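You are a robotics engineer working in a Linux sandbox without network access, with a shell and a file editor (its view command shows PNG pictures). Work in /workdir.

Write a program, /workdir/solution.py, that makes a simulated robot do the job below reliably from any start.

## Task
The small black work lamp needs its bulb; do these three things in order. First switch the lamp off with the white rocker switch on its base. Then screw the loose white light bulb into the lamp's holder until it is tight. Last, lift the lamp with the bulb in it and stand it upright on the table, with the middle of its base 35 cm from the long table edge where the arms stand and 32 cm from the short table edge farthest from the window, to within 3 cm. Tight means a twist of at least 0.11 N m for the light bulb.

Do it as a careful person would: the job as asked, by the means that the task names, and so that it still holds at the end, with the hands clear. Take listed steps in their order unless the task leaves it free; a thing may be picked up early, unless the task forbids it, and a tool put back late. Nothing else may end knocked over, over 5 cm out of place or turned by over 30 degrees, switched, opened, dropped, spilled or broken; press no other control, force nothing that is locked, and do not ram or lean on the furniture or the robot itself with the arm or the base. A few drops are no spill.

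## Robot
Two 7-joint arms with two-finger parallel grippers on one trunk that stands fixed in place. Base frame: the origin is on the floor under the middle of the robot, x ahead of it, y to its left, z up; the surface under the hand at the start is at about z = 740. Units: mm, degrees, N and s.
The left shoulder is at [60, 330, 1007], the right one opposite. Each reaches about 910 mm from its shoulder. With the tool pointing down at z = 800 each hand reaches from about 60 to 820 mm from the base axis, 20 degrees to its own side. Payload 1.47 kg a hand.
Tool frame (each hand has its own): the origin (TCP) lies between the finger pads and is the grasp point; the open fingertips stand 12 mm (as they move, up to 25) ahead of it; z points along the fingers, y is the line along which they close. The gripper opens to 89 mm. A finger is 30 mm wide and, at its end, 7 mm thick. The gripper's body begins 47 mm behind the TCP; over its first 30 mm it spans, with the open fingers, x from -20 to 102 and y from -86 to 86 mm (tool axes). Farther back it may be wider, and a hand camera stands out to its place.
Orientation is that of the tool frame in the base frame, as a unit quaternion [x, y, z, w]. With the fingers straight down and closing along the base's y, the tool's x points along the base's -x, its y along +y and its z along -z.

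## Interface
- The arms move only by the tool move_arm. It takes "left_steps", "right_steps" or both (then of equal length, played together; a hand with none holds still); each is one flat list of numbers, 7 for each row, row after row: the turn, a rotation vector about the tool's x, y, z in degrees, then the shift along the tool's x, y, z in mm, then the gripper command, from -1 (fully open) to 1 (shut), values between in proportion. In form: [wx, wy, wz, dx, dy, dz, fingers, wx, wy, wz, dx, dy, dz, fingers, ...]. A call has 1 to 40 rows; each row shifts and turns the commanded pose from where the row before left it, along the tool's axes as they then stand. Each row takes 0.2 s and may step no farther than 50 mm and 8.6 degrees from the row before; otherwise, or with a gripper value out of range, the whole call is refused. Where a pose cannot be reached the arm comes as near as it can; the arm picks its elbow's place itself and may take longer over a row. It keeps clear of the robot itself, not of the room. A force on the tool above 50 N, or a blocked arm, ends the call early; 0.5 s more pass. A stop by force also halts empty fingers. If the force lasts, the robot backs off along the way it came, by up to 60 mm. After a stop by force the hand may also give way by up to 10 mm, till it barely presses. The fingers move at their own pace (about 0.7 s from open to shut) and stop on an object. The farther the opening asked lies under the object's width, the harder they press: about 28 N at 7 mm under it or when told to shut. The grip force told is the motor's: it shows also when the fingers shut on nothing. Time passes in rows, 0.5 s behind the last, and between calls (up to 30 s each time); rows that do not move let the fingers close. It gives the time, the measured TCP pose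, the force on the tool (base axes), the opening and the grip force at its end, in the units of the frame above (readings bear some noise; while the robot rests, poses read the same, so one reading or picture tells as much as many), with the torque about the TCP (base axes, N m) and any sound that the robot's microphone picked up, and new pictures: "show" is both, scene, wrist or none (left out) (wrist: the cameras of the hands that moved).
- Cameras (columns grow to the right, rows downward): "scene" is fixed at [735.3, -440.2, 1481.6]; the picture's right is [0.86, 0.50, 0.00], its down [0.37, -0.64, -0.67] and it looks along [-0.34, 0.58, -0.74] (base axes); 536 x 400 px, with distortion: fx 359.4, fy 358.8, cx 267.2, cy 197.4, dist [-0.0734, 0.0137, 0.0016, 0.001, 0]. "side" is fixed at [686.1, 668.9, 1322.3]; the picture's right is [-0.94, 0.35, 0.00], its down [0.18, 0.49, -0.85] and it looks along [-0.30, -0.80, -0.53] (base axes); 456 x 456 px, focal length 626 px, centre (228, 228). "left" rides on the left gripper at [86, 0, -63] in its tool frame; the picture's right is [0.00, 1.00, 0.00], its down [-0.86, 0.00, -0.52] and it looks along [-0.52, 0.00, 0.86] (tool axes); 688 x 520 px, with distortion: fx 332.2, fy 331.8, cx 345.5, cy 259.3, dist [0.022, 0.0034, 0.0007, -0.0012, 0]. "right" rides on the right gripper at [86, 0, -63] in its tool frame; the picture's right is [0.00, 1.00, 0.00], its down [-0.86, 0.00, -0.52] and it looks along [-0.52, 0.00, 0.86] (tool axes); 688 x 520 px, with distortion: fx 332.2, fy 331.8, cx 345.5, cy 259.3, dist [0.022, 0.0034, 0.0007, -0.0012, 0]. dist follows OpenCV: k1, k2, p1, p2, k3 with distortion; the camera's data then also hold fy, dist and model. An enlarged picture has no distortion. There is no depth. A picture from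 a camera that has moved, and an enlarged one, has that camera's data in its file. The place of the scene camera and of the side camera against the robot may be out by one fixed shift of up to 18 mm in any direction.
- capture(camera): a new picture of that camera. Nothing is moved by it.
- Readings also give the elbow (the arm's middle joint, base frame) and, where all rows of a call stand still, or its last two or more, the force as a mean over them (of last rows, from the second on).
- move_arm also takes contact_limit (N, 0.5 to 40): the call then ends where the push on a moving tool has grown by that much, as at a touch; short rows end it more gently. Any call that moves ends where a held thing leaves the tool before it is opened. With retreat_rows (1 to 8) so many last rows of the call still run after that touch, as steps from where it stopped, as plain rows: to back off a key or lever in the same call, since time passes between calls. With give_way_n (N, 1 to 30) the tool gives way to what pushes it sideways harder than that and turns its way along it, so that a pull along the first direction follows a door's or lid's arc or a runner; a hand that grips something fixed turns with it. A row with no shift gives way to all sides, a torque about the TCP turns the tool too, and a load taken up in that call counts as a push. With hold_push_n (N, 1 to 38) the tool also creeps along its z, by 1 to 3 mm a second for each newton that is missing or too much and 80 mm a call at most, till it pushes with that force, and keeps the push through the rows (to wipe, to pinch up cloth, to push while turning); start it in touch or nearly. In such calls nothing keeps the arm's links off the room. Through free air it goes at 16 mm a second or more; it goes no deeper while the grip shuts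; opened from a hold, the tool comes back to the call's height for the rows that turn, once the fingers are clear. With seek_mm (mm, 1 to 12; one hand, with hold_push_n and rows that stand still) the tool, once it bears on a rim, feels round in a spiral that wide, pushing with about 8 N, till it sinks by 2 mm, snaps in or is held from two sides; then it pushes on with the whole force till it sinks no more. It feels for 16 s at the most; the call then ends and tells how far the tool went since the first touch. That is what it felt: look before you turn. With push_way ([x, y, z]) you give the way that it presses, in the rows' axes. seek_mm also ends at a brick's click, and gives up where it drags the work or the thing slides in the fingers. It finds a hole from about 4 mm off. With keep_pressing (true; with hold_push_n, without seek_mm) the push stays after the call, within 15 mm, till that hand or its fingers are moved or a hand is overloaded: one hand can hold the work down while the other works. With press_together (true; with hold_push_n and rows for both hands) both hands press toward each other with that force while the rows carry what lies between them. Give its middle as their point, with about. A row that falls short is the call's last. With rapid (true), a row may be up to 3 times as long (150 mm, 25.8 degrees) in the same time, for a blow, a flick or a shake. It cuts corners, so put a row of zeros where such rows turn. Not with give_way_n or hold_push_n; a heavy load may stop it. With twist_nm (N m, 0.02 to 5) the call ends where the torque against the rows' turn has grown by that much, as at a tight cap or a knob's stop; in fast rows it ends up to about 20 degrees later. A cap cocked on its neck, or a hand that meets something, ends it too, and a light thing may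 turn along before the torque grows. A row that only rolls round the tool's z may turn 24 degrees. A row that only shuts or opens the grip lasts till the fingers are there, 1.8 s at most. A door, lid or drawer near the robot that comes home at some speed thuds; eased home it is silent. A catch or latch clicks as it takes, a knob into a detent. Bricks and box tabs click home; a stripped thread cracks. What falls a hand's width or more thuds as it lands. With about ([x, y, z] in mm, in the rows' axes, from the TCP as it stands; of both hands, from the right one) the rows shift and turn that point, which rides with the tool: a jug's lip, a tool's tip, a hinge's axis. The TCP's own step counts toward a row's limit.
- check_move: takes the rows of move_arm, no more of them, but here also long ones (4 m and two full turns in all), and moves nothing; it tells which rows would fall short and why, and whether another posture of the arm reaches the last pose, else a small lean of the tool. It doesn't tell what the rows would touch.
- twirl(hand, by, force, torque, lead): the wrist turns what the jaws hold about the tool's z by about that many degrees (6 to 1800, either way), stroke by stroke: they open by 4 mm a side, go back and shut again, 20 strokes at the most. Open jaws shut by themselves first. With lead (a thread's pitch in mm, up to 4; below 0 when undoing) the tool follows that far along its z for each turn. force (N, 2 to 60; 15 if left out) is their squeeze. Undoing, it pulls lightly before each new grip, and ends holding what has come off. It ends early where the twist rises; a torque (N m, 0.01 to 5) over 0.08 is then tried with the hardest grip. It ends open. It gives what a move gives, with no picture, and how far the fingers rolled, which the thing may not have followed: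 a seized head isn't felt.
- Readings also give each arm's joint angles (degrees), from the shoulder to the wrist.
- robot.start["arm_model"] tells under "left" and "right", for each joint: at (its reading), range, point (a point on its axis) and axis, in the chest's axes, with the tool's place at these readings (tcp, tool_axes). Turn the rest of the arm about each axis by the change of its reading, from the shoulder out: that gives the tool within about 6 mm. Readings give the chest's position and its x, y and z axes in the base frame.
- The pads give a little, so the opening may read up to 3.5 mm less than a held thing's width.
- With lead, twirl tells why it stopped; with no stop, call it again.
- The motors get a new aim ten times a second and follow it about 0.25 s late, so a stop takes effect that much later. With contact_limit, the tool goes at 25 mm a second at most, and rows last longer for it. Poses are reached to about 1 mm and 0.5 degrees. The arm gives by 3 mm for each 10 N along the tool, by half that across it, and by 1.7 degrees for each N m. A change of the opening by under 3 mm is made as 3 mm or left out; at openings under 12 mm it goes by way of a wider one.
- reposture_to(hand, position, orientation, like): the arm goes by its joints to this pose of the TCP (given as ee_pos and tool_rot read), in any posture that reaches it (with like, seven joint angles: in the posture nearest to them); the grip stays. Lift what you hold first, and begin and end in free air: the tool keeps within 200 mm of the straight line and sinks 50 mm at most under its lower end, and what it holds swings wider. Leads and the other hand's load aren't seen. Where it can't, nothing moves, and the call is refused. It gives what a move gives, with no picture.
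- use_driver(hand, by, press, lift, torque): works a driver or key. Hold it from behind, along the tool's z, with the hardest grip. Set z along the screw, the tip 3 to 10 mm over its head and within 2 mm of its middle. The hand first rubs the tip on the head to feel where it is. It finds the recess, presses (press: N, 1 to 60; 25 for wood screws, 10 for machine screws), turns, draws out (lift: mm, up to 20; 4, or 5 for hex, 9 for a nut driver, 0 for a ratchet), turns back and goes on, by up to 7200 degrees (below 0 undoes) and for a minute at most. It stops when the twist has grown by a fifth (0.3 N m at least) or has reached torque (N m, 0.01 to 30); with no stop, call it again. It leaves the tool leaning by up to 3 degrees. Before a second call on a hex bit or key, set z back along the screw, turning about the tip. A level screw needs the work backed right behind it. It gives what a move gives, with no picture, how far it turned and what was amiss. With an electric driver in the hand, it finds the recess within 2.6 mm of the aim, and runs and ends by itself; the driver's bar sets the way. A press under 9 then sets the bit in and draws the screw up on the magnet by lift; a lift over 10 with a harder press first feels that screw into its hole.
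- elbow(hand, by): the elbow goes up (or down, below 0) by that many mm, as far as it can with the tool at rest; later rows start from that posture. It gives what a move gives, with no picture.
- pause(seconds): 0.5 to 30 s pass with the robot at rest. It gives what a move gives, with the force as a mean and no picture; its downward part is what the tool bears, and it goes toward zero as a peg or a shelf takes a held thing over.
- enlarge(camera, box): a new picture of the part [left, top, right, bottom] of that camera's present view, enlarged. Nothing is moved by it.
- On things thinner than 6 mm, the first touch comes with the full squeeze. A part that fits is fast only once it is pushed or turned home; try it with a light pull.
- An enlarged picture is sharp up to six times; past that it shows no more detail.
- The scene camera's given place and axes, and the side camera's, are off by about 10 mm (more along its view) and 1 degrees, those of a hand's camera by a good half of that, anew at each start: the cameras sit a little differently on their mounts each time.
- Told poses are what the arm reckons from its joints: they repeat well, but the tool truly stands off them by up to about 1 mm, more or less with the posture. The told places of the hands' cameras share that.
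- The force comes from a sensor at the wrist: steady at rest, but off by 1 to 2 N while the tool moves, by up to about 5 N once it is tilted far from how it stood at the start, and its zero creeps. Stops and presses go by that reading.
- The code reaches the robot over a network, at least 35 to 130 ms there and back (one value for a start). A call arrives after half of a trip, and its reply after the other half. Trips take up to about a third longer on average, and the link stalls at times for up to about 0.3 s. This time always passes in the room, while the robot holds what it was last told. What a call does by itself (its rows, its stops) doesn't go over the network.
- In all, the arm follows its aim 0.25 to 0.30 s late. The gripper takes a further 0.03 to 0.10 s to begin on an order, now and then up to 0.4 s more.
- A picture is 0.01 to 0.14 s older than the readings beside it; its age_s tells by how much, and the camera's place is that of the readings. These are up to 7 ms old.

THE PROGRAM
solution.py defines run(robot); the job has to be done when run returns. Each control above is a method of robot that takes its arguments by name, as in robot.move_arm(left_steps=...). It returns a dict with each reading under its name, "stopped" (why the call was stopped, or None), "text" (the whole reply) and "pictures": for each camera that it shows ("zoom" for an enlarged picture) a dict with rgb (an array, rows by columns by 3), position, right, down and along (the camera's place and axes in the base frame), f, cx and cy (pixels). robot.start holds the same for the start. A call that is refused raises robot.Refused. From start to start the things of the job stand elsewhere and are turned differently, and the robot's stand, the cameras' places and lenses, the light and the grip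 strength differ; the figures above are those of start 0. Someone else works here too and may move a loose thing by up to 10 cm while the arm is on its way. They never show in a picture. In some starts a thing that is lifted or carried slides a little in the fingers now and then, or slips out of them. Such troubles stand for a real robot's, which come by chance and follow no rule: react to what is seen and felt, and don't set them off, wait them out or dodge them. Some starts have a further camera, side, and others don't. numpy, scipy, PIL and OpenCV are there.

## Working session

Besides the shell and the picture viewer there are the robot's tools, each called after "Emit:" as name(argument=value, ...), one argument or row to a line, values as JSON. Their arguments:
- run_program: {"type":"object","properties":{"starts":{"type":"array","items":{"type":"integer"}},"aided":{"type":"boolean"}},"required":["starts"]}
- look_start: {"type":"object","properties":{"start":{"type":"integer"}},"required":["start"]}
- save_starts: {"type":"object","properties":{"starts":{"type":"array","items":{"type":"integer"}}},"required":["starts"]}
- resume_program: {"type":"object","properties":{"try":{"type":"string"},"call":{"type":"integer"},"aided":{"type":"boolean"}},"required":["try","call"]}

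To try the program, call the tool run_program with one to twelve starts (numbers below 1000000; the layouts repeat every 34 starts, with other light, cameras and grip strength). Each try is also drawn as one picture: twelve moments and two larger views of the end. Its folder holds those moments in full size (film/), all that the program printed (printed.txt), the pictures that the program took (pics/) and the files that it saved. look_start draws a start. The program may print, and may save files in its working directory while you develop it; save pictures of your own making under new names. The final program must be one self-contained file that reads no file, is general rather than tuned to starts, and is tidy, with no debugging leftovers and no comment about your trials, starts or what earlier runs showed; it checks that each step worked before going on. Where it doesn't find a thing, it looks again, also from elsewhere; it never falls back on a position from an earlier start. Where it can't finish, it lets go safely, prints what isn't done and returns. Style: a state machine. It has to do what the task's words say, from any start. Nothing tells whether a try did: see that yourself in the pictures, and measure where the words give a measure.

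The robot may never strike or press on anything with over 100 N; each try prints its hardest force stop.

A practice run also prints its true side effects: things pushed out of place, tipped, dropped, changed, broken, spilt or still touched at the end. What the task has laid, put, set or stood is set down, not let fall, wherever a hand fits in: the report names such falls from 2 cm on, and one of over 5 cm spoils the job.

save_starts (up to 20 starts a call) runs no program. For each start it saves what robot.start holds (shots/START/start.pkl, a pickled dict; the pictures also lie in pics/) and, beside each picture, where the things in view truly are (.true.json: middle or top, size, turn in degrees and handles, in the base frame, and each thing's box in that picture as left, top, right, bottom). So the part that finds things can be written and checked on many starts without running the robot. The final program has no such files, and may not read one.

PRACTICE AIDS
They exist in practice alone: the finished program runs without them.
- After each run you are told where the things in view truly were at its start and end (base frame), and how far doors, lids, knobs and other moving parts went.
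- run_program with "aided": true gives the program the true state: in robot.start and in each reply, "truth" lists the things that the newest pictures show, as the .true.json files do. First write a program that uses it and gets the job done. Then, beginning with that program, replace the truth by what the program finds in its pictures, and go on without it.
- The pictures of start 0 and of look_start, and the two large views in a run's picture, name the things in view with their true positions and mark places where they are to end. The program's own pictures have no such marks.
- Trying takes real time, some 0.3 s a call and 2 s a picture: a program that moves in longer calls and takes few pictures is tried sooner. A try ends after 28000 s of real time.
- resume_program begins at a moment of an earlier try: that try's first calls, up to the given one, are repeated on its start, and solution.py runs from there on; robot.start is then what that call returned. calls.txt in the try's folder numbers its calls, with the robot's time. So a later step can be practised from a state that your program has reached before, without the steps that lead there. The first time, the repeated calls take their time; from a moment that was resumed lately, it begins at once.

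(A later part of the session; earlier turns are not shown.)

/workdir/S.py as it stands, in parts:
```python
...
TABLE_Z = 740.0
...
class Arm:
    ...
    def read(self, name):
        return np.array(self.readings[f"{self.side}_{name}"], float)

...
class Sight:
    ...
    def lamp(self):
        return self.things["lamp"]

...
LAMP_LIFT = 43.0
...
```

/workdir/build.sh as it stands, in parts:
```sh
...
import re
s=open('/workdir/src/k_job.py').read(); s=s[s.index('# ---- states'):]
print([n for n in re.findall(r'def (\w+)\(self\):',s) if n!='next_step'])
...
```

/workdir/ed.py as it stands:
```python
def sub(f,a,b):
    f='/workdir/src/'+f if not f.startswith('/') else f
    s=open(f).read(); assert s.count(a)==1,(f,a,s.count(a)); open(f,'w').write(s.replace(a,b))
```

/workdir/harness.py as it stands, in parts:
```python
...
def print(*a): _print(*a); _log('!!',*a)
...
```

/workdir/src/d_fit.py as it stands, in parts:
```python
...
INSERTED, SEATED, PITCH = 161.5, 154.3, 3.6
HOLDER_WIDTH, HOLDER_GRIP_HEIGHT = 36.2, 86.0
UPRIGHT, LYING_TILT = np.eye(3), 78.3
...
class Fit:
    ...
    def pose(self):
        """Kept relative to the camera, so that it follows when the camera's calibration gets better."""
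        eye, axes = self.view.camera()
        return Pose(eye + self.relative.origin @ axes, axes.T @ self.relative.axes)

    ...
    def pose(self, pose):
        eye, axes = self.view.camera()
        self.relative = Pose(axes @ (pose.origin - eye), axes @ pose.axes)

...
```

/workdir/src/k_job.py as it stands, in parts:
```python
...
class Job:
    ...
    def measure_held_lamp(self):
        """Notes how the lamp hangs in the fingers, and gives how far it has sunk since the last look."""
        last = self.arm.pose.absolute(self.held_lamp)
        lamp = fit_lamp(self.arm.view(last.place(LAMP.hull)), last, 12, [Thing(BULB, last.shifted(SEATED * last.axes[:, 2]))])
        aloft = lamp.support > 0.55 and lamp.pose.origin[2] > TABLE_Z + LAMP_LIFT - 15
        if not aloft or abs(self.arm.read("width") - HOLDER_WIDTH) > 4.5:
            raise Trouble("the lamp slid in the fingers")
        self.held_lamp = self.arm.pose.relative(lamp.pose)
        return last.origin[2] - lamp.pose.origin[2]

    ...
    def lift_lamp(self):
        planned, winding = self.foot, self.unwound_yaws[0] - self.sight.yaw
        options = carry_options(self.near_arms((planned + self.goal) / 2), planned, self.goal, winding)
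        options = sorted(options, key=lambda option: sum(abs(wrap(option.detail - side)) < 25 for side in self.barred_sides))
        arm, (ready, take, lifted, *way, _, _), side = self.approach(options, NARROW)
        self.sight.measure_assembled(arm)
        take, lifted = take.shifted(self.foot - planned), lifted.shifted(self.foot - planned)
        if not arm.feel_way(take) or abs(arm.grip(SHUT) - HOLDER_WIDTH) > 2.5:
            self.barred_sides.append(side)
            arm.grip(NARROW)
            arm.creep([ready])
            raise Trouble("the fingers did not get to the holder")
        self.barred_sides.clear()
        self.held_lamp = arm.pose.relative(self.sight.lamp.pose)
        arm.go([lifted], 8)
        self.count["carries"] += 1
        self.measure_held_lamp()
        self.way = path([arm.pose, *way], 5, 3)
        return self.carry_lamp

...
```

View /workdir/v/b.png

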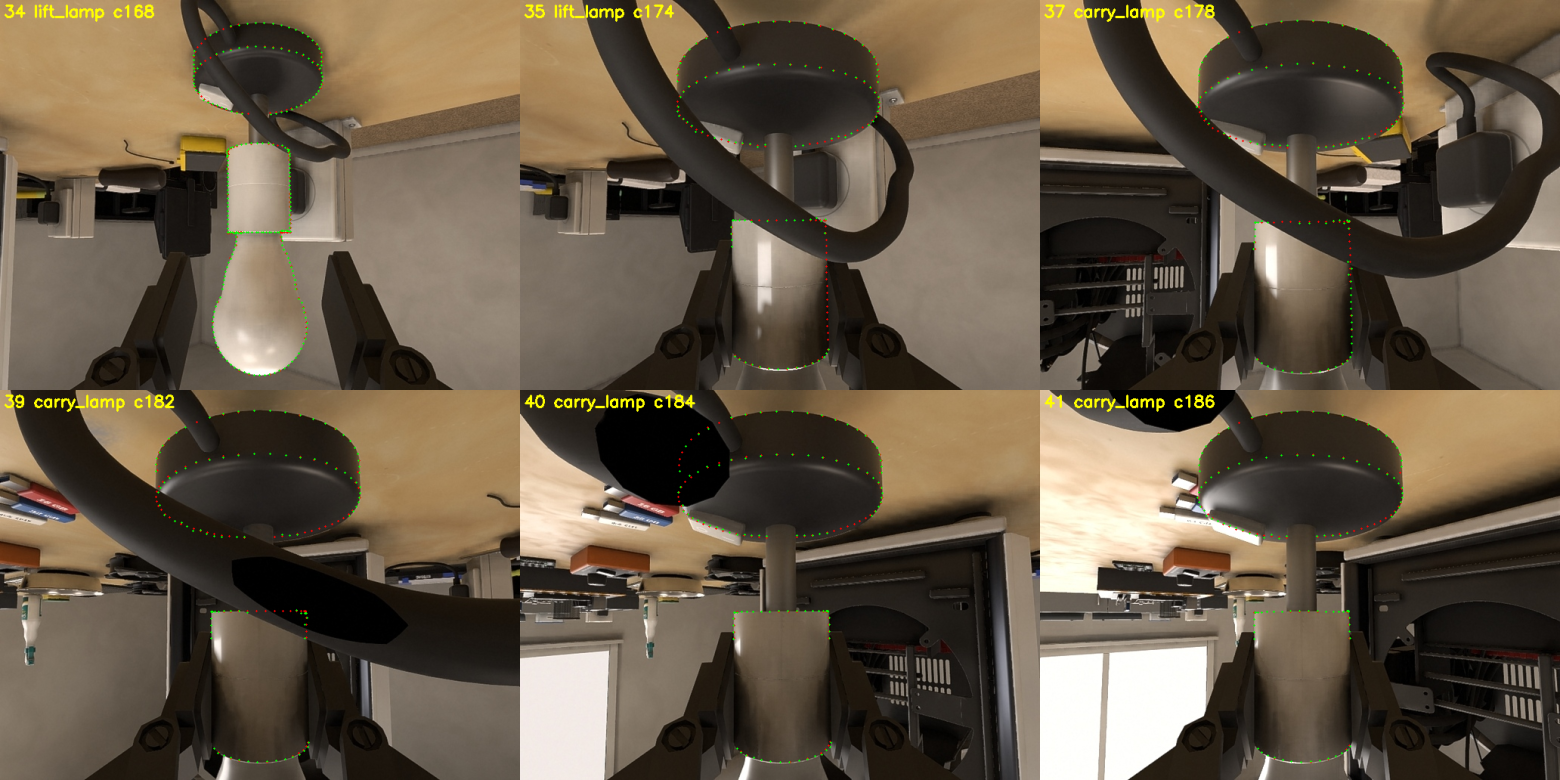

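```bash
cd /workdir && for f in $(grep -l "slid in the fingers" runs/0[23]*/log.txt); do echo $f; grep -B5 "slid in the fingers" $f | grep -E "fit LAMP| w[0-9]" | sed -E 's/.*(sup[0-9.]+).*/\1/; s/.* (w[0-9.]+) .*/\1/' | tr '\n' ' '; echo; done; python - <<'E'
from ed import sub
sub('k_job.py','''        aloft = lamp.support > 0.55 and lamp.pose.origin[2] > TABLE_Z + LAMP_LIFT - 15
        if not aloft or abs(self.arm.read("width") - HOLDER_WIDTH) > 4.5:
''','''        aloft = lamp.support > 0.48 and lamp.pose.origin[2] > TABLE_Z + LAMP_LIFT - 15
        if not aloft or abs(self.arm.read("width") - HOLDER_WIDTH) > HOLDER_SLACK:
''')
sub('k_job.py','- HOLDER_WIDTH) > 2.5:','- HOLDER_WIDTH) > HOLDER_SLACK:')
sub('d_fit.py','HOLDER_WIDTH, HOLDER_GRIP_HEIGHT = 36.2, 86.0','HOLDER_WIDTH, HOLDER_SLACK, HOLDER_GRIP_HEIGHT = 36.2, 2.5, 86.0')
E
./build.sh; cat src/c_find.py src/e_rocker.py src/f_room.py
```

```text
runs/024_start6006/log.txt
w34.8 sup0.42 
runs/026_start6006/log.txt
w38.9 sup0.42 sup0.39 w35.9 sup0.42 sup0.50 w43.7 sup0.55 sup0.51 w37.4 sup0.47 sup0.45 
runs/028_start10218/log.txt
w39.6 sup0.38 sup0.45 
runs/029_start294788/log.txt
w40.9 sup0.39 sup0.35 
runs/029_start704178/log.txt
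w36.0 sup0.39 sup0.32 
runs/029_start947723/log.txt
w36.3 sup0.53 sup0.44 
runs/030_start10218/log.txt
w40.4 sup0.36 sup0.28 
Not done: switching the lamp off, screwing the bulb in, standing the lamp at its place.


GRID_X, GRID_Y = np.arange(200.0, 900.0, 4.0), np.arange(-500.0, 500.0, 4.0)
GRID = np.stack(np.meshgrid(GRID_X, GRID_Y, [TABLE_Z], indexing="ij"), -1)[:, :, 0]


def lamp_likeness(view, feet, with_bulb):
    """How much the picture looks as if the lamp stood at each of `feet`."""
    near = unit((view.eye - feet) * [1, 1, 0])
    side = np.cross(UP, near)

    def mean(image, spots):
        return np.mean([view.sample(image, feet + a * near + b * side + c * UP) for a, b, c in spots], axis=0)

    arc = np.radians([-100, -65, -30, 0, 30, 65, 100])
    dark, pale = view.dark, view.pale
    base = mean(dark, [(31 * np.cos(a), 31 * np.sin(a), 13) for a in arc])
    around = mean(dark, [(47 * np.cos(a), 47 * np.sin(a), 0) for a in arc])
    if with_bulb:
        return np.sqrt(np.clip(base - around, 0, 1) * globe_likeness(view, feet + SEATED * UP))
    holder = mean(pale, [(0, -15, 101), (0, 15, 101), (15, 0, 101), (-15, 0, 101), (18, 0, 90), (18, 0, 75), (18, 0, 60)])
    beside = mean(pale, [(0, s * 26, h) for s in (-1, 1) for h in (65, 85, 101)])
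    return np.sqrt(np.clip(base - around, 0, 1) * np.clip(holder - beside, 0, 1))


def globe_likeness(view, centres):
    """How much the picture looks as if the bulb's globe were at each of `centres`."""
    sight = unit(centres - view.eye)
    a = unit(np.cross(sight, [0.6, 0.8, 0.0]))
    b = np.cross(sight, a)
    pale = view.pale * ramp(view.light, -0.3, -0.05)

    def ring(radius, count):
        angles = np.arange(count) * 2 * np.pi / count
        return np.array([view.sample(pale, centres + radius * (np.cos(t) * a + np.sin(t) * b)) for t in angles])

    rim = ring(21, 12)
    return np.clip(rim - ring(33, 12), 0, 1).mean(0) * ring(11, 6).mean(0)


def best_place(maps):
    """The grid cell on which three pictures agree best, each allowed a small camera error, and their mean likeness."""
    agreed = np.sort([ndimage.maximum_filter(m, 5) for m in maps], axis=0)[-3:].mean(0)
    cell = np.unravel_index(np.argmax(agreed + 0.3 * ndimage.gaussian_filter(np.mean(maps, 0), 1.5)), agreed.shape)
    return GRID[cell], agreed[cell]


ROCKER_PIVOT = np.array([24.7, 2.1, 17.4])
ROCKER_HALF = np.array([9.65, 6.6])
ROCKER_TOP = 4.4
ROCKER_ON, ROCKER_OFF = 1.5, -18.5


def on_rocker(xy, tilt):
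    """Points of the rocker's face, whose outer end is raised by `tilt` degrees, in the frame of the lamp's base."""
    return ROCKER_PIVOT + np.c_[xy, np.full(len(xy), ROCKER_TOP)] @ turn([0.0, -np.radians(tilt), 0.0]).T


def in_picture(fit, points, yaws):
    """Pixels of points on the lamp's base, turned by each of `yaws`, and whether the holder leaves them in sight."""
    turned = np.array([points @ about_z(yaw).T for yaw in yaws])
    return fit.view.project(fit.pose.place(turned)), ~LAMP.hides(turned, fit.pose.local(fit.view.eye))


ROCKER_PATCH = on_rocker(np.array([(a, b) for a in (-7, -2.5, 2.5, 7) for b in (-4.5, 0, 4.5)]), 0)


def rocker_yaw(fits):
    """The lamp's turn at which a white patch lies where its rocker is, and how much of that patch was seen."""
    yaws = np.arange(0.0, 360.0, 3.0)
    score = np.zeros(len(yaws))
    for fit in fits:
        uv, seen = in_picture(fit, ROCKER_PATCH, yaws)
        white = ramp(fit.view.blueness, 0.1, 0.2) * ramp(fit.view.light, -0.3, -0.1)
        score += np.mean(seen * (2 * fit.view.pixels(white, uv) - 1), axis=1)
    score = ndimage.gaussian_filter1d(score, 1.5, mode="wrap")
    return yaws[score.argmax()], score.max()


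def rocker_match(fit, yaws, tilts):
    """How well the outline of the rocker's face fits one picture, for each tilt and each turn of the lamp."""
    view = fit.view
    uv, seen = in_picture(fit, ROCKER_PATCH, [np.mean(yaws)])
    if seen.mean() < 0.3:
        return np.zeros((len(tilts), len(yaws)))
    light, blueness = (np.median(view.pixels(image, uv[seen])) for image in (view.light, view.blueness))
    face = ramp(view.light - light, -0.2, -0.06) * ramp(view.blueness - blueness, -0.16, -0.06)
    corners = np.array([(1, 1), (-1, 1), (-1, -1), (1, -1), (1, 1)]) * ROCKER_HALF
    rim = np.concatenate([np.linspace(a, b, 12)[1:-1] for a, b in zip(corners, corners[1:])])
    outward = np.repeat([(0, 1), (-1, 0), (0, -1), (1, 0)], 10, axis=0)
    slack = np.array(list(itertools.product((-0.6, 0, 0.6), repeat=2)))[:, None, None] * fit.scale
    table = []
    for tilt in tilts:
        score = 0.0
        for margin in (0.4, 1.0):
            inner, _ = in_picture(fit, on_rocker(rim - margin * outward, tilt), yaws)
            outer, seen = in_picture(fit, on_rocker(rim + margin * outward, tilt), yaws)
            score = score + np.mean(seen * (view.pixels(face, inner + slack) - view.pixels(face, outer + slack)), -1) / 2
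        table.append(score.max(0))
    return np.array(table)


def read_rocker(fits):
    """The lamp's turn, and by how much "off" fits better than "on"; None if too little of the rocker was seen."""
    yaw, amount = rocker_yaw(fits)
    if amount < 0.6:
        return None
    yaws = yaw + np.arange(-12, 12.1, 1.0)
    on, off = sum(rocker_match(fit, yaws, (ROCKER_ON, ROCKER_OFF)) for fit in fits)
    return yaws[np.maximum(on, off).argmax()], off.max() - on.max()


CORD_EXIT = -68.0


def unwinding_turns(views, foot, yaw, toward):
    """Turns of the lamp that may make its cord leave toward azimuth `toward`, not wound round the base; likeliest first."""
    def likelihood(degrees):
        out = heading(yaw + CORD_EXIT + np.linspace(0, degrees, 24))
        spots = np.arange(43.0, 110.0, 1.5)[:, None, None] * out + 3 * UP
        found, seen = 0.0, 0.0
        for view in views:
            free = ~LAMP.hides(spots - 2 * out, view.eye - foot)
            cord = view.sample(view.dark, foot + spots) * view.sample(view.ground.astype(np.float32), foot + spots + 10 * out)
            found, seen = found + free[0] * (cord * free).max(0), seen + free[0]
        return np.sum(found / np.maximum(seen, 1)) / max(np.count_nonzero(seen), 1) - abs(degrees) / 500

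    short = wrap(toward - yaw - CORD_EXIT)
    best, other = sorted((short, short - 360 * np.sign(short)), key=likelihood, reverse=True)
    return [best, other] if abs(other) < 250 else [best]


def table_edge(views, outward, stretch, span):
    """Points on the table's straight edge that faces about azimuth `outward`, where wood steps down to a darker floor."""
    distances = np.arange(*span, 2.0)
    best = 0.35, None
    for normal in heading(outward + np.arange(-8, 8.1, 0.5)):
        points = distances[:, None, None] * normal + np.linspace(*stretch, 40)[:, None] * np.cross(UP, normal) + TABLE_Z * UP
        votes = 0
        for view in views:
            inner, outer, beyond = (view.sample(view.light, points + d * normal, np.nan) for d in (-3, 3, 16))
            step = ndimage.gaussian_filter1d(np.nan_to_num(inner - outer), 1.0, axis=0)
            wood = (np.abs(view.sample(view.blueness, points - 4 * normal)) < 0.19) & (inner > -0.3)
            cord = beyond - outer > np.maximum(step / 2, 0.15)
            votes = votes + (wood & ~cord & (step > 0.08) & (step == ndimage.maximum_filter1d(step, 7, axis=0)))
        score = np.minimum(ndimage.convolve1d(1.0 * votes, [0.3, 0.7, 1.0, 0.7, 0.3], axis=0), 1).mean(1)
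        if score.max() > best[0]:
            first = np.argmax(score > 0.6 * score.max())
            band = slice(max(first - 3, 0), first + 8)
            best = score.max(), np.repeat(points[band].reshape(-1, 3), votes[band].ravel(), axis=0)
    if best[1] is None:
        raise Trouble("an edge of the table was not found")
    return best[1]


def measure_table(views):
    """The lamp's goal, and the azimuth that the short edge away from the window faces."""
    long_edge = table_edge(views, 180, (-150, 200), (-420, -100))
    short_edge = table_edge(views, 90, -long_edge[:, 0].mean() - np.array([280, 20]), (100, 520))

    def residuals(x):
        goal = on_table(x)
        return soften(np.r_[(long_edge - goal) @ heading(x[2] + 90) - FROM_LONG_EDGE,
                            (short_edge - goal) @ heading(x[2]) - FROM_SHORT_EDGE] / 2)

    x = least_squares(residuals, [long_edge[:, 0].mean() + FROM_LONG_EDGE, short_edge[:, 1].mean() - FROM_SHORT_EDGE, 90.0]).x
    return on_table(x), x[2]


class Room:
    """Distances to the bulky things on the table; space counts as taken until a picture shows it empty."""

    CELL = 6.0
    LOW = np.array([120.0, -620.0, TABLE_Z])

    def __init__(self, shoulders):
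        self.levels = self.LOW + self.CELL * np.moveaxis(np.mgrid[:140, :207, :40:2], 0, -1)
        self.ceiling = np.where(np.min([self.span(s) for s in shoulders], axis=0) < 560, TABLE_Z + 140, 2000.0)
        self.views, self.field = deque(maxlen=24), None

    def span(self, point):
        return np.linalg.norm(self.levels[:, :, 0, :2] - point[:2], axis=-1)

    def add(self, view):
        self.views.append(view)
        self.field = None

    def leave_out(self, centre, radius):
        """Takes a thing that is modelled by itself out of the map."""
        self.ceiling[self.span(centre) < radius] = TABLE_Z
        self.field = None

    def heights(self):
        free = np.zeros(self.levels.shape[:3], bool)
        for view in self.views:
            ground = cv2.erode(cv2.medianBlur(view.ground.astype(np.uint8), 5), np.ones((3, 3), np.uint8))
            free |= view.sample(ground.astype(np.float32), self.levels) > 0.9
        airy = ndimage.minimum_filter1d(free, 3, axis=2, origin=-1)
        z = self.levels[..., 2]
        tops = airy & ~np.pad(airy, ((0, 0), (0, 0), (1, 0)))[:, :, :-1] & (z < TABLE_Z + 140)
        heights = np.maximum(np.where(airy, z, np.inf).min(2), np.where(tops, z, 0).max(2))
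        return ndimage.grey_opening(np.minimum(heights, self.ceiling), size=(5, 5))

    def distance(self, points):
        if self.field is None:
            above = TABLE_Z + self.CELL * np.arange(1, 81) > self.heights()[..., None]
            self.field = self.CELL * ndimage.distance_transform_edt(above).astype(np.float32)
        cells = np.moveaxis((points - self.LOW) / self.CELL, -1, 0)
        return ndimage.map_coordinates(self.field, cells, order=1, mode="nearest")
```

Emit:
run_program(
  starts=[736611,600717,42506,946436,528955,874704,287665,733239],
  aided=true,
)

```text
start 736611: the program ran to its end; ended at 369 s after 204 calls; force stops 0; side effects: none; picture: runs/031_start736611/film.png
truly, at the start (base frame, mm): lamp switch middle [515.0, 73.0, 758.0], turned to 10.0 degrees (shut -10.0, open 10.0); work lamp middle [538.0, 65.0, 790.0], turned -113.0 degrees; table corner top [530.0, -70.0, 740.0], turned -90.0 degrees; lamp plug middle [530.0, 234.0, 806.0], turned 0.0 degrees; lamp cord middle [485.0, 181.0, 746.0]; light bulb middle [500.0, -50.0, 792.0], turned -90.0 degrees; fan speed button middle [717.0, -64.0, 1073.0], slid to -0.0 (shut 0.0, open 2.0); reset button middle [722.0, -87.0, 1074.0], slid to -0.0 (shut 0.0, open 2.0); bit case lid middle [649.0, 236.0, 759.0], turned to -0.0 degrees (shut 0.0, open 150.0); power button middle [721.0, -33.0, 1073.0], slid to -0.0 (shut 0.0, open 2.0); memory stick middle [527.0, -140.0, 744.0], turned -10.0 degrees; bit case middle [648.0, 236.0, 748.0], turned -50.0 degrees; memory stick middle [535.0, -171.0, 744.0], turned -1.0 degrees; memory stick middle [527.0, -201.0, 744.0], turned 8.0 degrees; front radiator screw middle [778.0, -182.0, 989.0], turned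 to 720.0 degrees (shut 720.0, open 0.0); tester switch middle [562.0, -355.0, 771.0], turned to -10.0 degrees (shut -10.0, open 10.0)
truly, at the end (base frame, mm): lamp switch middle [506.0, -25.0, 758.0], turned to -10.0 degrees (shut -10.0, open 10.0); work lamp middle [529.0, -34.0, 790.0], turned -114.0 degrees; table corner top [530.0, -70.0, 740.0], turned -90.0 degrees; speed dial middle [564.0, -404.0, 777.0], turned to 0.0 degrees (shut 0.0, open 270.0); front spare board slot left latch middle [483.0, -610.0, 796.0], turned to 35.0 degrees (shut 0.0, open 35.0); tester switch middle [562.0, -355.0, 771.0], turned to -10.0 degrees (shut -10.0, open 10.0); rear spare board slot left latch middle [497.0, -615.0, 797.0], turned to 0.0 degrees (shut 0.0, open 35.0); processor middle [500.0, -515.0, 746.0], turned -82.0 degrees; block battery middle [575.0, -452.0, 753.0], turned -90.0 degrees; chip tray middle [500.0, -515.0, 743.0], turned -82.0 degrees; fan tester middle [575.0, -402.0, 758.0], turned -90.0 degrees; lamp plug middle [530.0, 234.0, 806.0], turned 0.0 degrees; coin cell clip middle [563.0, -631.0, 793.0], turned to 0.0 degrees (shut 0.0, open 35.0); coin cell middle [575.0, -631.0, 790.0], turned -90.0 degrees; memory module middle [497.0, -685.0, 804.0], turned -90.0 degrees; socket plate middle [550.0, -685.0, 792.0], turned to -0.0 degrees (shut 0.0, open 110.0)
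truly, parts that move: lamp switch turns from -10 (shut) to 10 (open) degrees: 10 at the start, -10 to 10 on the way, -10 at the end; fan speed button slides from 0 (shut) to 2 (open) mm: -0 at the start, -0 to -0 on the way, -0 at the end; reset button slides from 0 (shut) to 2 (open) mm: -0 at the start, -0 to -0 on the way, -0 at the end; bit case lid turns from 0 (shut) to 150 (open) degrees: -0 at the start, -0 to -0 on the way, -0 at the end; power button slides from 0 (shut) to 2 (open) mm: -0 at the start, -0 to -0 on the way, -0 at the end; front radiator screw turns from 720 (shut) to 0 (open) degrees: 720 at the start, 720 to 720 on the way, 720 at the end; tester switch turns from -10 (shut) to 10 (open) degrees: -10 at the start, -10 to -10 on the way, -10 at the end; speed dial turns from 0 (shut) to 270 (open) degrees: 0 at the start, 0 to 0 on the way, 0 at the end
The job is done.

start 600717: the program ran to its end; ended at 354 s after 197 calls; force stops 0; side effects: none; picture: runs/031_start600717/film.png
truly, at the start (base frame, mm): lamp switch middle [445.0, 153.0, 758.0], turned to 10.0 degrees (shut -10.0, open 10.0); work lamp middle [462.0, 135.0, 790.0], turned -141.0 degrees; table corner top [530.0, -20.0, 740.0], turned -90.0 degrees; light bulb middle [500.0, 0.0, 792.0], turned -90.0 degrees; lamp plug middle [530.0, 284.0, 806.0], turned 0.0 degrees; reset button middle [722.0, -37.0, 1074.0], slid to -0.0 (shut 0.0, open 2.0); fan speed button middle [717.0, -14.0, 1073.0], slid to -0.0 (shut 0.0, open 2.0); memory stick middle [527.0, -90.0, 744.0], turned -10.0 degrees; memory stick middle [527.0, -151.0, 744.0], turned 8.0 degrees; memory stick middle [535.0, -121.0, 744.0], turned -1.0 degrees; power button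 middle [721.0, 17.0, 1073.0], slid to -0.0 (shut 0.0, open 2.0); lamp cord middle [475.0, 258.0, 747.0]; tester switch middle [562.0, -305.0, 771.0], turned to -10.0 degrees (shut -10.0, open 10.0); speed dial middle [564.0, -354.0, 777.0], turned to 0.0 degrees (shut 0.0, open 270.0); fan tester middle [575.0, -352.0, 758.0], turned -90.0 degrees; bit case lid middle [649.0, 286.0, 759.0], turned to -0.0 degrees (shut 0.0, open 150.0)
truly, at the end (base frame, mm): lamp switch middle [512.0, 33.0, 758.0], turned to -10.0 degrees (shut -10.0, open 10.0); work lamp middle [531.0, 16.0, 790.0], turned -137.0 degrees; table corner top [530.0, -20.0, 740.0], turned -90.0 degrees; lamp plug middle [530.0, 284.0, 806.0], turned 0.0 degrees; speed dial middle [564.0, -354.0, 777.0], turned to 0.0 degrees (shut 0.0, open 270.0); coin cell clip middle [563.0, -581.0, 793.0], turned to 0.0 degrees (shut 0.0, open 35.0); memory module middle [497.0, -635.0, 804.0], turned -90.0 degrees; coin cell middle [575.0, -581.0, 790.0], turned -90.0 degrees; tester switch middle [562.0, -305.0, 771.0], turned to -10.0 degrees (shut -10.0, open 10.0); fan tester middle [575.0, -352.0, 758.0], turned -90.0 degrees; socket plate middle [550.0, -635.0, 792.0], turned to -0.0 degrees (shut 0.0, open 110.0); spare mainboard middle [555.0, -635.0, 803.0], turned -90.0 degrees; lever catch middle [529.0, -673.0, 795.0], slid to 0.0 (shut 0.0, open 8.0); socket lever middle [548.0, -667.0, 792.0], turned to -0.0 degrees (shut 0.0, open 110.0); mainboard box middle [555.0, -635.0, 762.0], turned -90.0 degrees; rear spare board slot right latch middle [497.0, -706.0, 797.0], turned to 0.0 degrees (shut 0.0, open 35.0)
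truly, parts that move: lamp switch turns from -10 (shut) to 10 (open) degrees: 10 at the start, -10 to 10 on the way, -10 at the end; reset button slides from 0 (shut) to 2 (open) mm: -0 at the start, -0 to -0 on the way, -0 at the end; fan speed button slides from 0 (shut) to 2 (open) mm: -0 at the start, -0 to -0 on the way, -0 at the end; power button slides from 0 (shut) to 2 (open) mm: -0 at the start, -0 to -0 on the way, -0 at the end; tester switch turns from -10 (shut) to 10 (open) degrees: -10 at the start, -10 to -10 on the way, -10 at the end; speed dial turns from 0 (shut) to 270 (open) degrees: 0 at the start, 0 to 0 on the way, 0 at the end; bit case lid turns from 0 (shut) to 150 (open) degrees: -0 at the start, -0 to -0 on the way, -0 at the end; front radiator rotor turns from 0 (shut) to 360 (open) degrees: -0 at the start, -0 to -0 on the way, -0 at the end
The job is done.

start 42506: the program ran to its end; ended at 322 s after 184 calls; force stops 0; side effects: none; picture: runs/031_start42506/film.png
truly, at the start (base frame, mm): lamp switch middle [533.0, 62.0, 758.0], turned to 10.0 degrees (shut -10.0, open 10.0); work lamp middle [549.0, 81.0, 790.0], turned -46.0 degrees; table corner top [580.0, -70.0, 740.0], turned -90.0 degrees; light bulb middle [550.0, -50.0, 792.0], turned -90.0 degrees; lamp plug middle [580.0, 234.0, 806.0], turned 0.0 degrees; memory stick middle [577.0, -140.0, 744.0], turned -10.0 degrees; lamp cord middle [502.0, 176.0, 749.0]; memory stick middle [577.0, -201.0, 744.0], turned 8.0 degrees; memory stick middle [585.0, -171.0, 744.0], turned -1.0 degrees; reset button middle [772.0, -87.0, 1074.0], slid to -0.0 (shut 0.0, open 2.0); fan speed button middle [767.0, -64.0, 1073.0], slid to -0.0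 (shut 0.0, open 2.0); power button middle [771.0, -33.0, 1073.0], slid to -0.0 (shut 0.0, open 2.0); tester switch middle [612.0, -355.0, 771.0], turned to -10.0 degrees (shut -10.0, open 10.0); bit case lid middle [699.0, 236.0, 759.0], turned to -0.0 degrees (shut 0.0, open 150.0); speed dial middle [614.0, -404.0, 777.0], turned to 0.0 degrees (shut 0.0, open 270.0); bit case middle [698.0, 236.0, 748.0], turned -50.0 degrees
truly, at the end (base frame, mm): lamp switch middle [554.0, -36.0, 758.0], turned to -10.0 degrees (shut -10.0, open 10.0); work lamp middle [579.0, -33.0, 790.0], turned -89.0 degrees; table corner top [580.0, -70.0, 740.0], turned -90.0 degrees; speed dial middle [614.0, -404.0, 777.0], turned to 0.0 degrees (shut 0.0, open 270.0); front spare board slot left latch middle [533.0, -610.0, 796.0], turned to 35.0 degrees (shut 0.0, open 35.0); rear spare board slot left latch middle [547.0, -615.0, 797.0], turned to 0.0 degrees (shut 0.0, open 35.0); processor middle [550.0, -515.0, 746.0], turned -82.0 degrees; tester switch middle [612.0, -355.0, 771.0], turned to -10.0 degrees (shut -10.0, open 10.0); chip tray middle [550.0, -515.0, 743.0], turned -82.0 degrees; block battery middle [625.0, -452.0, 753.0], turned -90.0 degrees; fan tester middle [625.0, -402.0, 758.0], turned -90.0 degrees; lamp plug middle [580.0, 234.0, 806.0], turned 0.0 degrees; coin cell clip middle [613.0, -631.0, 793.0], turned to 0.0 degrees (shut 0.0, open 35.0); memory module middle [547.0, -685.0, 804.0], turned -90.0 degrees; coin cell middle [625.0, -631.0, 790.0], turned -90.0 degrees; socket plate middle [600.0, -685.0, 792.0], turned to -0.0 degrees (shut 0.0, open 110.0)
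truly, parts that move: lamp switch turns from -10 (shut) to 10 (open) degrees: 10 at the start, -10 to 10 on the way, -10 at the end; reset button slides from 0 (shut) to 2 (open) mm: -0 at the start, -0 to -0 on the way, -0 at the end; fan speed button slides from 0 (shut) to 2 (open) mm: -0 at the start, -0 to -0 on the way, -0 at the end; power button slides from 0 (shut) to 2 (open) mm: -0 at the start, -0 to -0 on the way, -0 at the end; tester switch turns from -10 (shut) to 10 (open) degrees: -10 at the start, -10 to -10 on the way, -10 at the end; bit case lid turns from 0 (shut) to 150 (open) degrees: -0 at the start, -0 to -0 on the way, -0 at the end; speed dial turns from 0 (shut) to 270 (open) degrees: 0 at the start, 0 to 0 on the way, 0 at the end; front radiator rotor turns from 0 (shut) to 360 (open) degrees: -0 at the start, -0 to -0 on the way, -0 at the end
The job is done.

start 946436: the program ran to its end; ended at 514 s after 325 calls; force stops 0; side effects: none; picture: runs/031_start946436/film.png
truly, at the start (base frame, mm): lamp switch middle [604.0, 27.0, 758.0], turned to 10.0 degrees (shut -10.0, open 10.0); work lamp middle [628.0, 30.0, 790.0], turned -89.0 degrees; table corner top [580.0, -70.0, 740.0], turned -90.0 degrees; light bulb middle [550.0, -50.0, 792.0], turned -90.0 degrees; memory stick middle [577.0, -140.0, 744.0], turned -10.0 degrees; memory stick middle [585.0, -171.0, 744.0], turned -1.0 degrees; memory stick middle [577.0, -201.0, 744.0], turned 8.0 degrees; fan speed button middle [767.0, -64.0, 1073.0], slid to -0.0 (shut 0.0, open 2.0); reset button middle [772.0, -87.0, 1074.0], slid to -0.0 (shut 0.0, open 2.0); power button middle [771.0, -33.0, 1073.0], slid to -0.0 (shut 0.0, open 2.0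); lamp plug middle [580.0, 234.0, 806.0], turned 0.0 degrees; tester switch middle [612.0, -355.0, 771.0], turned to -10.0 degrees (shut -10.0, open 10.0); lamp cord middle [544.0, 152.0, 746.0]; speed dial middle [614.0, -404.0, 777.0], turned to 0.0 degrees (shut 0.0, open 270.0); fan tester middle [625.0, -402.0, 758.0], turned -90.0 degrees
truly, at the end (base frame, mm): lamp switch middle [554.0, -36.0, 758.0], turned to -10.0 degrees (shut -10.0, open 10.0); work lamp middle [578.0, -34.0, 790.0], turned -90.0 degrees; table corner top [580.0, -70.0, 740.0], turned -90.0 degrees; speed dial middle [614.0, -404.0, 777.0], turned to 0.0 degrees (shut 0.0, open 270.0); front spare board slot left latch middle [533.0, -610.0, 796.0], turned to 35.0 degrees (shut 0.0, open 35.0); rear spare board slot left latch middle [547.0, -615.0, 797.0], turned to 0.0 degrees (shut 0.0, open 35.0); block battery middle [625.0, -452.0, 753.0], turned -90.0 degrees; fan tester middle [625.0, -402.0, 758.0], turned -90.0 degrees; lamp plug middle [580.0, 234.0, 806.0], turned 0.0 degrees; coin cell clip middle [613.0, -631.0, 793.0], turned to 0.0 degrees (shut 0.0, open 35.0); memory module middle [547.0, -685.0, 804.0], turned -90.0 degrees; coin cell middle [625.0, -631.0, 790.0], turned -90.0 degrees; socket plate middle [600.0, -685.0, 792.0], turned to -0.0 degrees (shut 0.0, open 110.0); spare mainboard middle [605.0, -685.0, 803.0], turned -90.0 degrees; lever catch middle [579.0, -723.0, 795.0], slid to 0.0 (shut 0.0, open 8.0); socket lever middle [598.0, -717.0, 792.0], turned to -0.0 degrees (shut 0.0, open 110.0)
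truly, parts that move: lamp switch turns from -10 (shut) to 10 (open) degrees: 10 at the start, -10 to 10 on the way, -10 at the end; fan speed button slides from 0 (shut) to 2 (open) mm: -0 at the start, -0 to -0 on the way, -0 at the end; reset button slides from 0 (shut) to 2 (open) mm: -0 at the start, -0 to -0 on the way, -0 at the end; power button slides from 0 (shut) to 2 (open) mm: -0 at the start, -0 to -0 on the way, -0 at the end; tester switch turns from -10 (shut) to 10 (open) degrees: -10 at the start, -10 to -10 on the way, -10 at the end; speed dial turns from 0 (shut) to 270 (open) degrees: 0 at the start, 0 to 0 on the way, 0 at the end; bit case lid turns from 0 (shut) to 150 (open) degrees: -0 at the start, -0 to -0 on the way, -0 at the end; front computer slot left latch turns from 0 (shut) to 35 (open) degrees: 0 at the start, 0 to 0 on the way, 0 at the end
The job is done.

start 528955: the program ran to its end; ended at 347 s after 193 calls; force stops 0; side effects: none; picture: runs/031_start528955/film.png
truly, at the start (base frame, mm): lamp switch middle [515.0, 112.0, 758.0], turned to 10.0 degrees (shut -10.0, open 10.0); work lamp middle [523.0, 89.0, 790.0], turned -166.0 degrees; table corner top [580.0, -70.0, 740.0], turned -90.0 degrees; light bulb middle [550.0, -50.0, 792.0], turned -90.0 degrees; lamp plug middle [580.0, 234.0, 806.0], turned 0.0 degrees; memory stick middle [577.0, -140.0, 744.0], turned -10.0 degrees; fan speed button middle [767.0, -64.0, 1073.0], slid to -0.0 (shut 0.0, open 2.0); reset button middle [772.0, -87.0, 1074.0], slid to -0.0 (shut 0.0, open 2.0); memory stick middle [585.0, -171.0, 744.0], turned -1.0 degrees; memory stick middle [577.0, -201.0, 744.0], turned 8.0 degrees; lamp cord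 middle [535.0, 194.0, 746.0]; power button middle [771.0, -33.0, 1073.0], slid to -0.0 (shut 0.0, open 2.0)
truly, at the end (base frame, mm): lamp switch middle [561.0, -17.0, 758.0], turned to -10.0 degrees (shut -10.0, open 10.0); work lamp middle [579.0, -34.0, 790.0], turned -138.0 degrees; table corner top [580.0, -70.0, 740.0], turned -90.0 degrees; speed dial middle [614.0, -404.0, 777.0], turned to 0.0 degrees (shut 0.0, open 270.0); rear spare board slot left latch middle [547.0, -615.0, 797.0], turned to 0.0 degrees (shut 0.0, open 35.0); tester switch middle [612.0, -355.0, 771.0], turned to -10.0 degrees (shut -10.0, open 10.0); chip tray middle [550.0, -515.0, 743.0], turned -82.0 degrees; block battery middle [625.0, -452.0, 753.0], turned -90.0 degrees; fan tester middle [625.0, -402.0, 758.0], turned -90.0 degrees; lamp plug middle [580.0, 234.0, 806.0], turned 0.0 degrees; coin cell clip middle [613.0, -631.0, 793.0], turned to 0.0 degrees (shut 0.0, open 35.0); memory module middle [547.0, -685.0, 804.0], turned -90.0 degrees; coin cell middle [625.0, -631.0, 790.0], turned -90.0 degrees; socket plate middle [600.0, -685.0, 792.0], turned to -0.0 degrees (shut 0.0, open 110.0); spare mainboard middle [605.0, -685.0, 803.0], turned -90.0 degrees; lever catch middle [579.0, -723.0, 795.0], slid to 0.0 (shut 0.0, open 8.0)
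truly, parts that move: lamp switch turns from -10 (shut) to 10 (open) degrees: 10 at the start, -10 to 10 on the way, -10 at the end; fan speed button slides from 0 (shut) to 2 (open) mm: -0 at the start, -0 to -0 on the way, -0 at the end; reset button slides from 0 (shut) to 2 (open) mm: -0 at the start, -0 to -0 on the way, -0 at the end; power button slides from 0 (shut) to 2 (open) mm: -0 at the start, -0 to -0 on the way, -0 at the end; bit case lid turns from 0 (shut) to 150 (open) degrees: -0 at the start, -0 to -0 on the way, -0 at the end; tester switch turns from -10 (shut) to 10 (open) degrees: -10 at the start, -10 to -10 on the way, -10 at the end; speed dial turns from 0 (shut) to 270 (open) degrees: 0 at the start, 0 to 0 on the way, 0 at the end; front radiator rotor turns from 0 (shut) to 360 (open) degrees: -0 at the start, -0 to -0 on the way, -0 at the end
The job is done.

start 874704: the program ran to its end; ended at 319 s after 171 calls; force stops 0; side effects: none; picture: runs/031_start874704/film.png
truly, at the start (base frame, mm): lamp switch middle [501.0, 119.0, 758.0], turned to 10.0 degrees (shut -10.0, open 10.0); work lamp middle [515.0, 99.0, 790.0], turned -149.0 degrees; table corner top [530.0, -20.0, 740.0], turned -90.0 degrees; light bulb middle [500.0, 0.0, 792.0], turned -90.0 degrees; reset button middle [722.0, -37.0, 1074.0], slid to -0.0 (shut 0.0, open 2.0); fan speed button middle [717.0, -13.0, 1073.0], slid to -0.0 (shut 0.0, open 2.0); memory stick middle [527.0, -151.0, 744.0], turned 8.0 degrees; memory stick middle [535.0, -120.0, 744.0], turned -1.0 degrees; memory stick middle [527.0, -90.0, 744.0], turned -10.0 degrees; lamp plug middle [530.0, 284.0, 806.0], turned 0.0 degrees; power button middle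 [721.0, 17.0, 1073.0], slid to -0.0 (shut 0.0, open 2.0); tester switch middle [562.0, -305.0, 771.0], turned to -10.0 degrees (shut -10.0, open 10.0); speed dial middle [564.0, -354.0, 777.0], turned to 0.0 degrees (shut 0.0, open 270.0); lamp cord middle [496.0, 218.0, 746.0]; fan tester middle [575.0, -352.0, 758.0], turned -90.0 degrees; block battery middle [575.0, -401.0, 753.0], turned -90.0 degrees
truly, at the end (base frame, mm): lamp switch middle [510.0, 33.0, 758.0], turned to -10.0 degrees (shut -10.0, open 10.0); work lamp middle [528.0, 16.0, 790.0], turned -138.0 degrees; table corner top [530.0, -20.0, 740.0], turned -90.0 degrees; front spare board slot left latch middle [483.0, -560.0, 796.0], turned to 35.0 degrees (shut 0.0, open 35.0); rear spare board slot left latch middle [497.0, -565.0, 797.0], turned to 0.0 degrees (shut 0.0, open 35.0); lamp plug middle [530.0, 284.0, 806.0], turned 0.0 degrees; speed dial middle [564.0, -354.0, 777.0], turned to 0.0 degrees (shut 0.0, open 270.0); processor middle [500.0, -465.0, 746.0], turned -82.0 degrees; coin cell clip middle [563.0, -581.0, 793.0], turned to 0.0 degrees (shut 0.0, open 35.0); chip tray middle [500.0, -465.0, 743.0], turned -82.0 degrees; memory module middle [497.0, -635.0, 804.0], turned -90.0 degrees; coin cell middle [575.0, -581.0, 790.0], turned -90.0 degrees; block battery middle [575.0, -401.0, 753.0], turned -90.0 degrees; tester switch middle [562.0, -305.0, 771.0], turned to -10.0 degrees (shut -10.0, open 10.0); fan tester middle [575.0, -352.0, 758.0], turned -90.0 degrees; socket plate middle [550.0, -635.0, 792.0], turned to -0.0 degrees (shut 0.0, open 110.0)
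truly, parts that move: lamp switch turns from -10 (shut) to 10 (open) degrees: 10 at the start, -10 to 10 on the way, -10 at the end; reset button slides from 0 (shut) to 2 (open) mm: -0 at the start, -0 to -0 on the way, -0 at the end; fan speed button slides from 0 (shut) to 2 (open) mm: -0 at the start, -0 to -0 on the way, -0 at the end; power button slides from 0 (shut) to 2 (open) mm: -0 at the start, -0 to -0 on the way, -0 at the end; tester switch turns from -10 (shut) to 10 (open) degrees: -10 at the start, -10 to -10 on the way, -10 at the end; speed dial turns from 0 (shut) to 270 (open) degrees: 0 at the start, 0 to 0 on the way, 0 at the end; bit case lid turns from 0 (shut) to 150 (open) degrees: -0 at the start, -0 to -0 on the way, -0 at the end; front computer slot left latch turns from 0 (shut) to 35 (open) degrees: 0 at the start, 0 to 0 on the way, 0 at the end
The job is done.

start 287665: the program ran to its end; ended at 360 s after 202 calls; force stops 0; side effects: none; picture: runs/031_start287665/film.png
truly, at the start (base frame, mm): lamp switch middle [600.0, 69.0, 758.0], turned to 10.0 degrees (shut -10.0, open 10.0); work lamp middle [612.0, 48.0, 790.0], turned -155.0 degrees; table corner top [580.0, -70.0, 740.0], turned -90.0 degrees; light bulb middle [550.0, -50.0, 792.0], turned -90.0 degrees; memory stick middle [577.0, -201.0, 744.0], turned 8.0 degrees; memory stick middle [577.0, -140.0, 744.0], turned -10.0 degrees; memory stick middle [585.0, -171.0, 744.0], turned -1.0 degrees; reset button middle [772.0, -87.0, 1074.0], slid to -0.0 (shut 0.0, open 2.0); fan speed button middle [767.0, -64.0, 1073.0], slid to -0.0 (shut 0.0, open 2.0); tester switch middle [612.0, -355.0, 771.0], turned to -10.0 degrees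 (shut -10.0, open 10.0); power button middle [771.0, -33.0, 1073.0], slid to -0.0 (shut 0.0, open 2.0); lamp plug middle [580.0, 234.0, 806.0], turned 0.0 degrees; speed dial middle [614.0, -404.0, 777.0], turned to 0.0 degrees (shut 0.0, open 270.0); fan tester middle [625.0, -402.0, 758.0], turned -90.0 degrees; lamp cord middle [576.0, 149.0, 746.0]; block battery middle [625.0, -452.0, 753.0], turned -90.0 degrees
truly, at the end (base frame, mm): lamp switch middle [564.0, -17.0, 758.0], turned to -10.0 degrees (shut -10.0, open 10.0); work lamp middle [582.0, -34.0, 790.0], turned -136.0 degrees; table corner top [580.0, -70.0, 740.0], turned -90.0 degrees; speed dial middle [614.0, -404.0, 777.0], turned to 0.0 degrees (shut 0.0, open 270.0); front spare board slot left latch middle [533.0, -610.0, 796.0], turned to 35.0 degrees (shut 0.0, open 35.0); rear spare board slot left latch middle [547.0, -615.0, 797.0], turned to 0.0 degrees (shut 0.0, open 35.0); processor middle [550.0, -515.0, 746.0], turned -82.0 degrees; tester switch middle [612.0, -355.0, 771.0], turned to -10.0 degrees (shut -10.0, open 10.0); chip tray middle [550.0, -515.0, 743.0], turned -82.0 degrees; block battery middle [625.0, -452.0, 753.0], turned -90.0 degrees; fan tester middle [625.0, -402.0, 758.0], turned -90.0 degrees; lamp plug middle [580.0, 234.0, 806.0], turned 0.0 degrees; coin cell clip middle [613.0, -631.0, 793.0], turned to 0.0 degrees (shut 0.0, open 35.0); memory module middle [547.0, -685.0, 804.0], turned -90.0 degrees; coin cell middle [625.0, -631.0, 790.0], turned -90.0 degrees; socket plate middle [600.0, -685.0, 792.0], turned to -0.0 degrees (shut 0.0, open 110.0)
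truly, parts that move: lamp switch turns from -10 (shut) to 10 (open) degrees: 10 at the start, -10 to 10 on the way, -10 at the end; reset button slides from 0 (shut) to 2 (open) mm: -0 at the start, -0 to -0 on the way, -0 at the end; fan speed button slides from 0 (shut) to 2 (open) mm: -0 at the start, -0 to -0 on the way, -0 at the end; tester switch turns from -10 (shut) to 10 (open) degrees: -10 at the start, -10 to -10 on the way, -10 at the end; power button slides from 0 (shut) to 2 (open) mm: -0 at the start, -0 to -0 on the way, -0 at the end; speed dial turns from 0 (shut) to 270 (open) degrees: 0 at the start, 0 to 0 on the way, 0 at the end; bit case lid turns from 0 (shut) to 150 (open) degrees: -0 at the start, -0 to -0 on the way, -0 at the end; front computer slot left latch turns from 0 (shut) to 35 (open) degrees: 0 at the start, 0 to 0 on the way, 0 at the end
The job is done.

start 733239: the program ran to its end; ended at 510 s after 319 calls; force stops 0; side effects: none; picture: runs/031_start733239/film.png
truly, at the start (base frame, mm): lamp switch middle [664.0, -32.0, 758.0], turned to 10.0 degrees (shut -10.0, open 10.0); work lamp middle [688.0, -26.0, 790.0], turned -81.0 degrees; table corner top [630.0, -20.0, 740.0], turned -90.0 degrees; light bulb middle [600.0, 0.0, 792.0], turned -90.0 degrees; memory stick middle [627.0, -151.0, 744.0], turned 8.0 degrees; memory stick middle [635.0, -121.0, 744.0], turned -1.0 degrees; memory stick middle [627.0, -90.0, 744.0], turned -10.0 degrees; tester switch middle [662.0, -305.0, 771.0], turned to -10.0 degrees (shut -10.0, open 10.0); speed dial middle [664.0, -354.0, 777.0], turned to 0.0 degrees (shut 0.0, open 270.0); lamp plug middle [630.0, 284.0, 806.0], turned 0.0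 degrees; fan tester middle [675.0, -352.0, 758.0], turned -90.0 degrees; lamp cord middle [618.0, 146.0, 746.0]; reset button middle [822.0, -37.0, 1074.0], slid to -0.0 (shut 0.0, open 2.0); fan speed button middle [817.0, -14.0, 1073.0], slid to -0.0 (shut 0.0, open 2.0); power button middle [821.0, 17.0, 1073.0], slid to -0.0 (shut 0.0, open 2.0); block battery middle [675.0, -402.0, 753.0], turned -90.0 degrees
truly, at the end (base frame, mm): lamp switch middle [606.0, 14.0, 758.0], turned to -10.0 degrees (shut -10.0, open 10.0); work lamp middle [631.0, 12.0, 790.0], turned -97.0 degrees; table corner top [630.0, -20.0, 740.0], turned -90.0 degrees; front spare board slot left latch middle [583.0, -560.0, 796.0], turned to 35.0 degrees (shut 0.0, open 35.0); rear spare board slot left latch middle [597.0, -565.0, 797.0], turned to 0.0 degrees (shut 0.0, open 35.0); processor middle [600.0, -465.0, 746.0], turned -82.0 degrees; lamp plug middle [630.0, 284.0, 806.0], turned 0.0 degrees; chip tray middle [600.0, -465.0, 743.0], turned -82.0 degrees; memory module middle [597.0, -635.0, 804.0], turned -90.0 degrees; speed dial middle [664.0, -354.0, 777.0], turned to 0.0 degrees (shut 0.0, open 270.0); coin cell clip middle [663.0, -581.0, 793.0], turned to 0.0 degrees (shut 0.0, open 35.0); coin cell middle [675.0, -581.0, 790.0], turned -90.0 degrees; block battery middle [675.0, -402.0, 753.0], turned -90.0 degrees; tester switch middle [662.0, -305.0, 771.0], turned to -10.0 degrees (shut -10.0, open 10.0); socket plate middle [650.0, -635.0, 792.0], turned to -0.0 degrees (shut 0.0, open 110.0); fan tester middle [675.0, -352.0, 758.0], turned -90.0 degrees
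truly, parts that move: lamp switch turns from -10 (shut) to 10 (open) degrees: 10 at the start, -10 to 10 on the way, -10 at the end; tester switch turns from -10 (shut) to 10 (open) degrees: -10 at the start, -10 to -10 on the way, -10 at the end; speed dial turns from 0 (shut) to 270 (open) degrees: 0 at the start, 0 to 0 on the way, 0 at the end; reset button slides from 0 (shut) to 2 (open) mm: -0 at the start, -0 to -0 on the way, -0 at the end; fan speed button slides from 0 (shut) to 2 (open) mm: -0 at the start, -0 to -0 on the way, -0 at the end; power button slides from 0 (shut) to 2 (open) mm: -0 at the start, -0 to -0 on the way, -0 at the end; front radiator screw turns from 720 (shut) to 0 (open) degrees: 720 at the start, 720 to 720 on the way, 720 at the end; bit case lid turns from 0 (shut) to 150 (open) degrees: -0 at the start, -0 to -0 on the way, -0 at the end
The job is done.
```

```bash
cd /workdir; python dg.py 031; python - <<'E'
import random
random.seed(77)
for group in ([2,3,9,11,16,19,21,23],[10,14,15,22,24,26,27,28],[30,32,33,8,8,0,31,18]):
    print([l+34*random.randrange(400,29000) for l in group])
E
```

```text
031 42506(L6) str6/724 rel719.0 H153.8 walk1/-6.0 tilt1 unw -66 car4 rock 0.34 0.36 0.41 0.30 like .86 .34 .98 .77 low finB0.21 carL0.69 F12
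031 287665(L25) str8/722 rel711.0 H153.8 walk8/-10.0 tilt0 unw 43 car3 rock -1.65 0.39 0.37 0.23 like .84 .26 .96 .78 low finB0.13 carL0.75 F10
      !! awkward left [21 53 23 50 -29 97 -30]
      !! awkward left [16 46 29 64 -36 88 -44]
      !! awkward left [18 50 29 58 -35 93 -36]
031 528955(L17) str8/715 rel717.0 H154.4 walk0/0.0 tilt1 unw 53 car4 rock -1.10 0.32 0.29 0.21 like .88 .35 .97 .81 low finB0.19 carL0.72 F10
031 600717(L5) str8/715 rel716.0 H154.3 walk2/0.0 tilt1 unw 29 car4 rock -1.94 0.32 0.33 0.21 like .83 .51 .99 .72 low finB0.19 lifL0.49 F11
031 733239(L29) str18/726 rel713.0 H153.9 walk7/-16.0 tilt1 unw -31 car3 rock -1.30 0.34 0.42 0.28 like .84 .27 .94 .88 low finB0.26 insL0.76 F13
031 736611(L1) str8/721 rel719.0 H154.0 walk0/0.0 tilt0 unw 1 car3 rock -1.66 0.27 0.29 0.24 like .85 .36 .00 .80 low finB0.27 griB0.71 F11
031 874704(L20) str6/717 rel715.0 H153.8 walk0/-2.0 tilt1 unw 37 car3 rock -1.69 0.29 0.28 0.23 like .88 .35 .98 .86 low finB0.35 lifL0.67 F11
      !! home right
031 946436(L12) str18/711 rel715.0 H153.6 walk0/4.0 tilt2 unw -24 car3 rock -1.17 0.18 0.21 0.24 like .82 .20 .97 .83 low finB0.28 carL0.69 F9
      !! awkward left [25 57 21 43 -31 97 -40]
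[903892, 295157, 376695, 233421, 281536, 228771, 930023, 141803]
[339262, 544184, 635169, 694710, 278552, 175670, 632937, 716238]
[750172, 571368, 16319, 961834, 325490, 45186, 944381, 567478]
```

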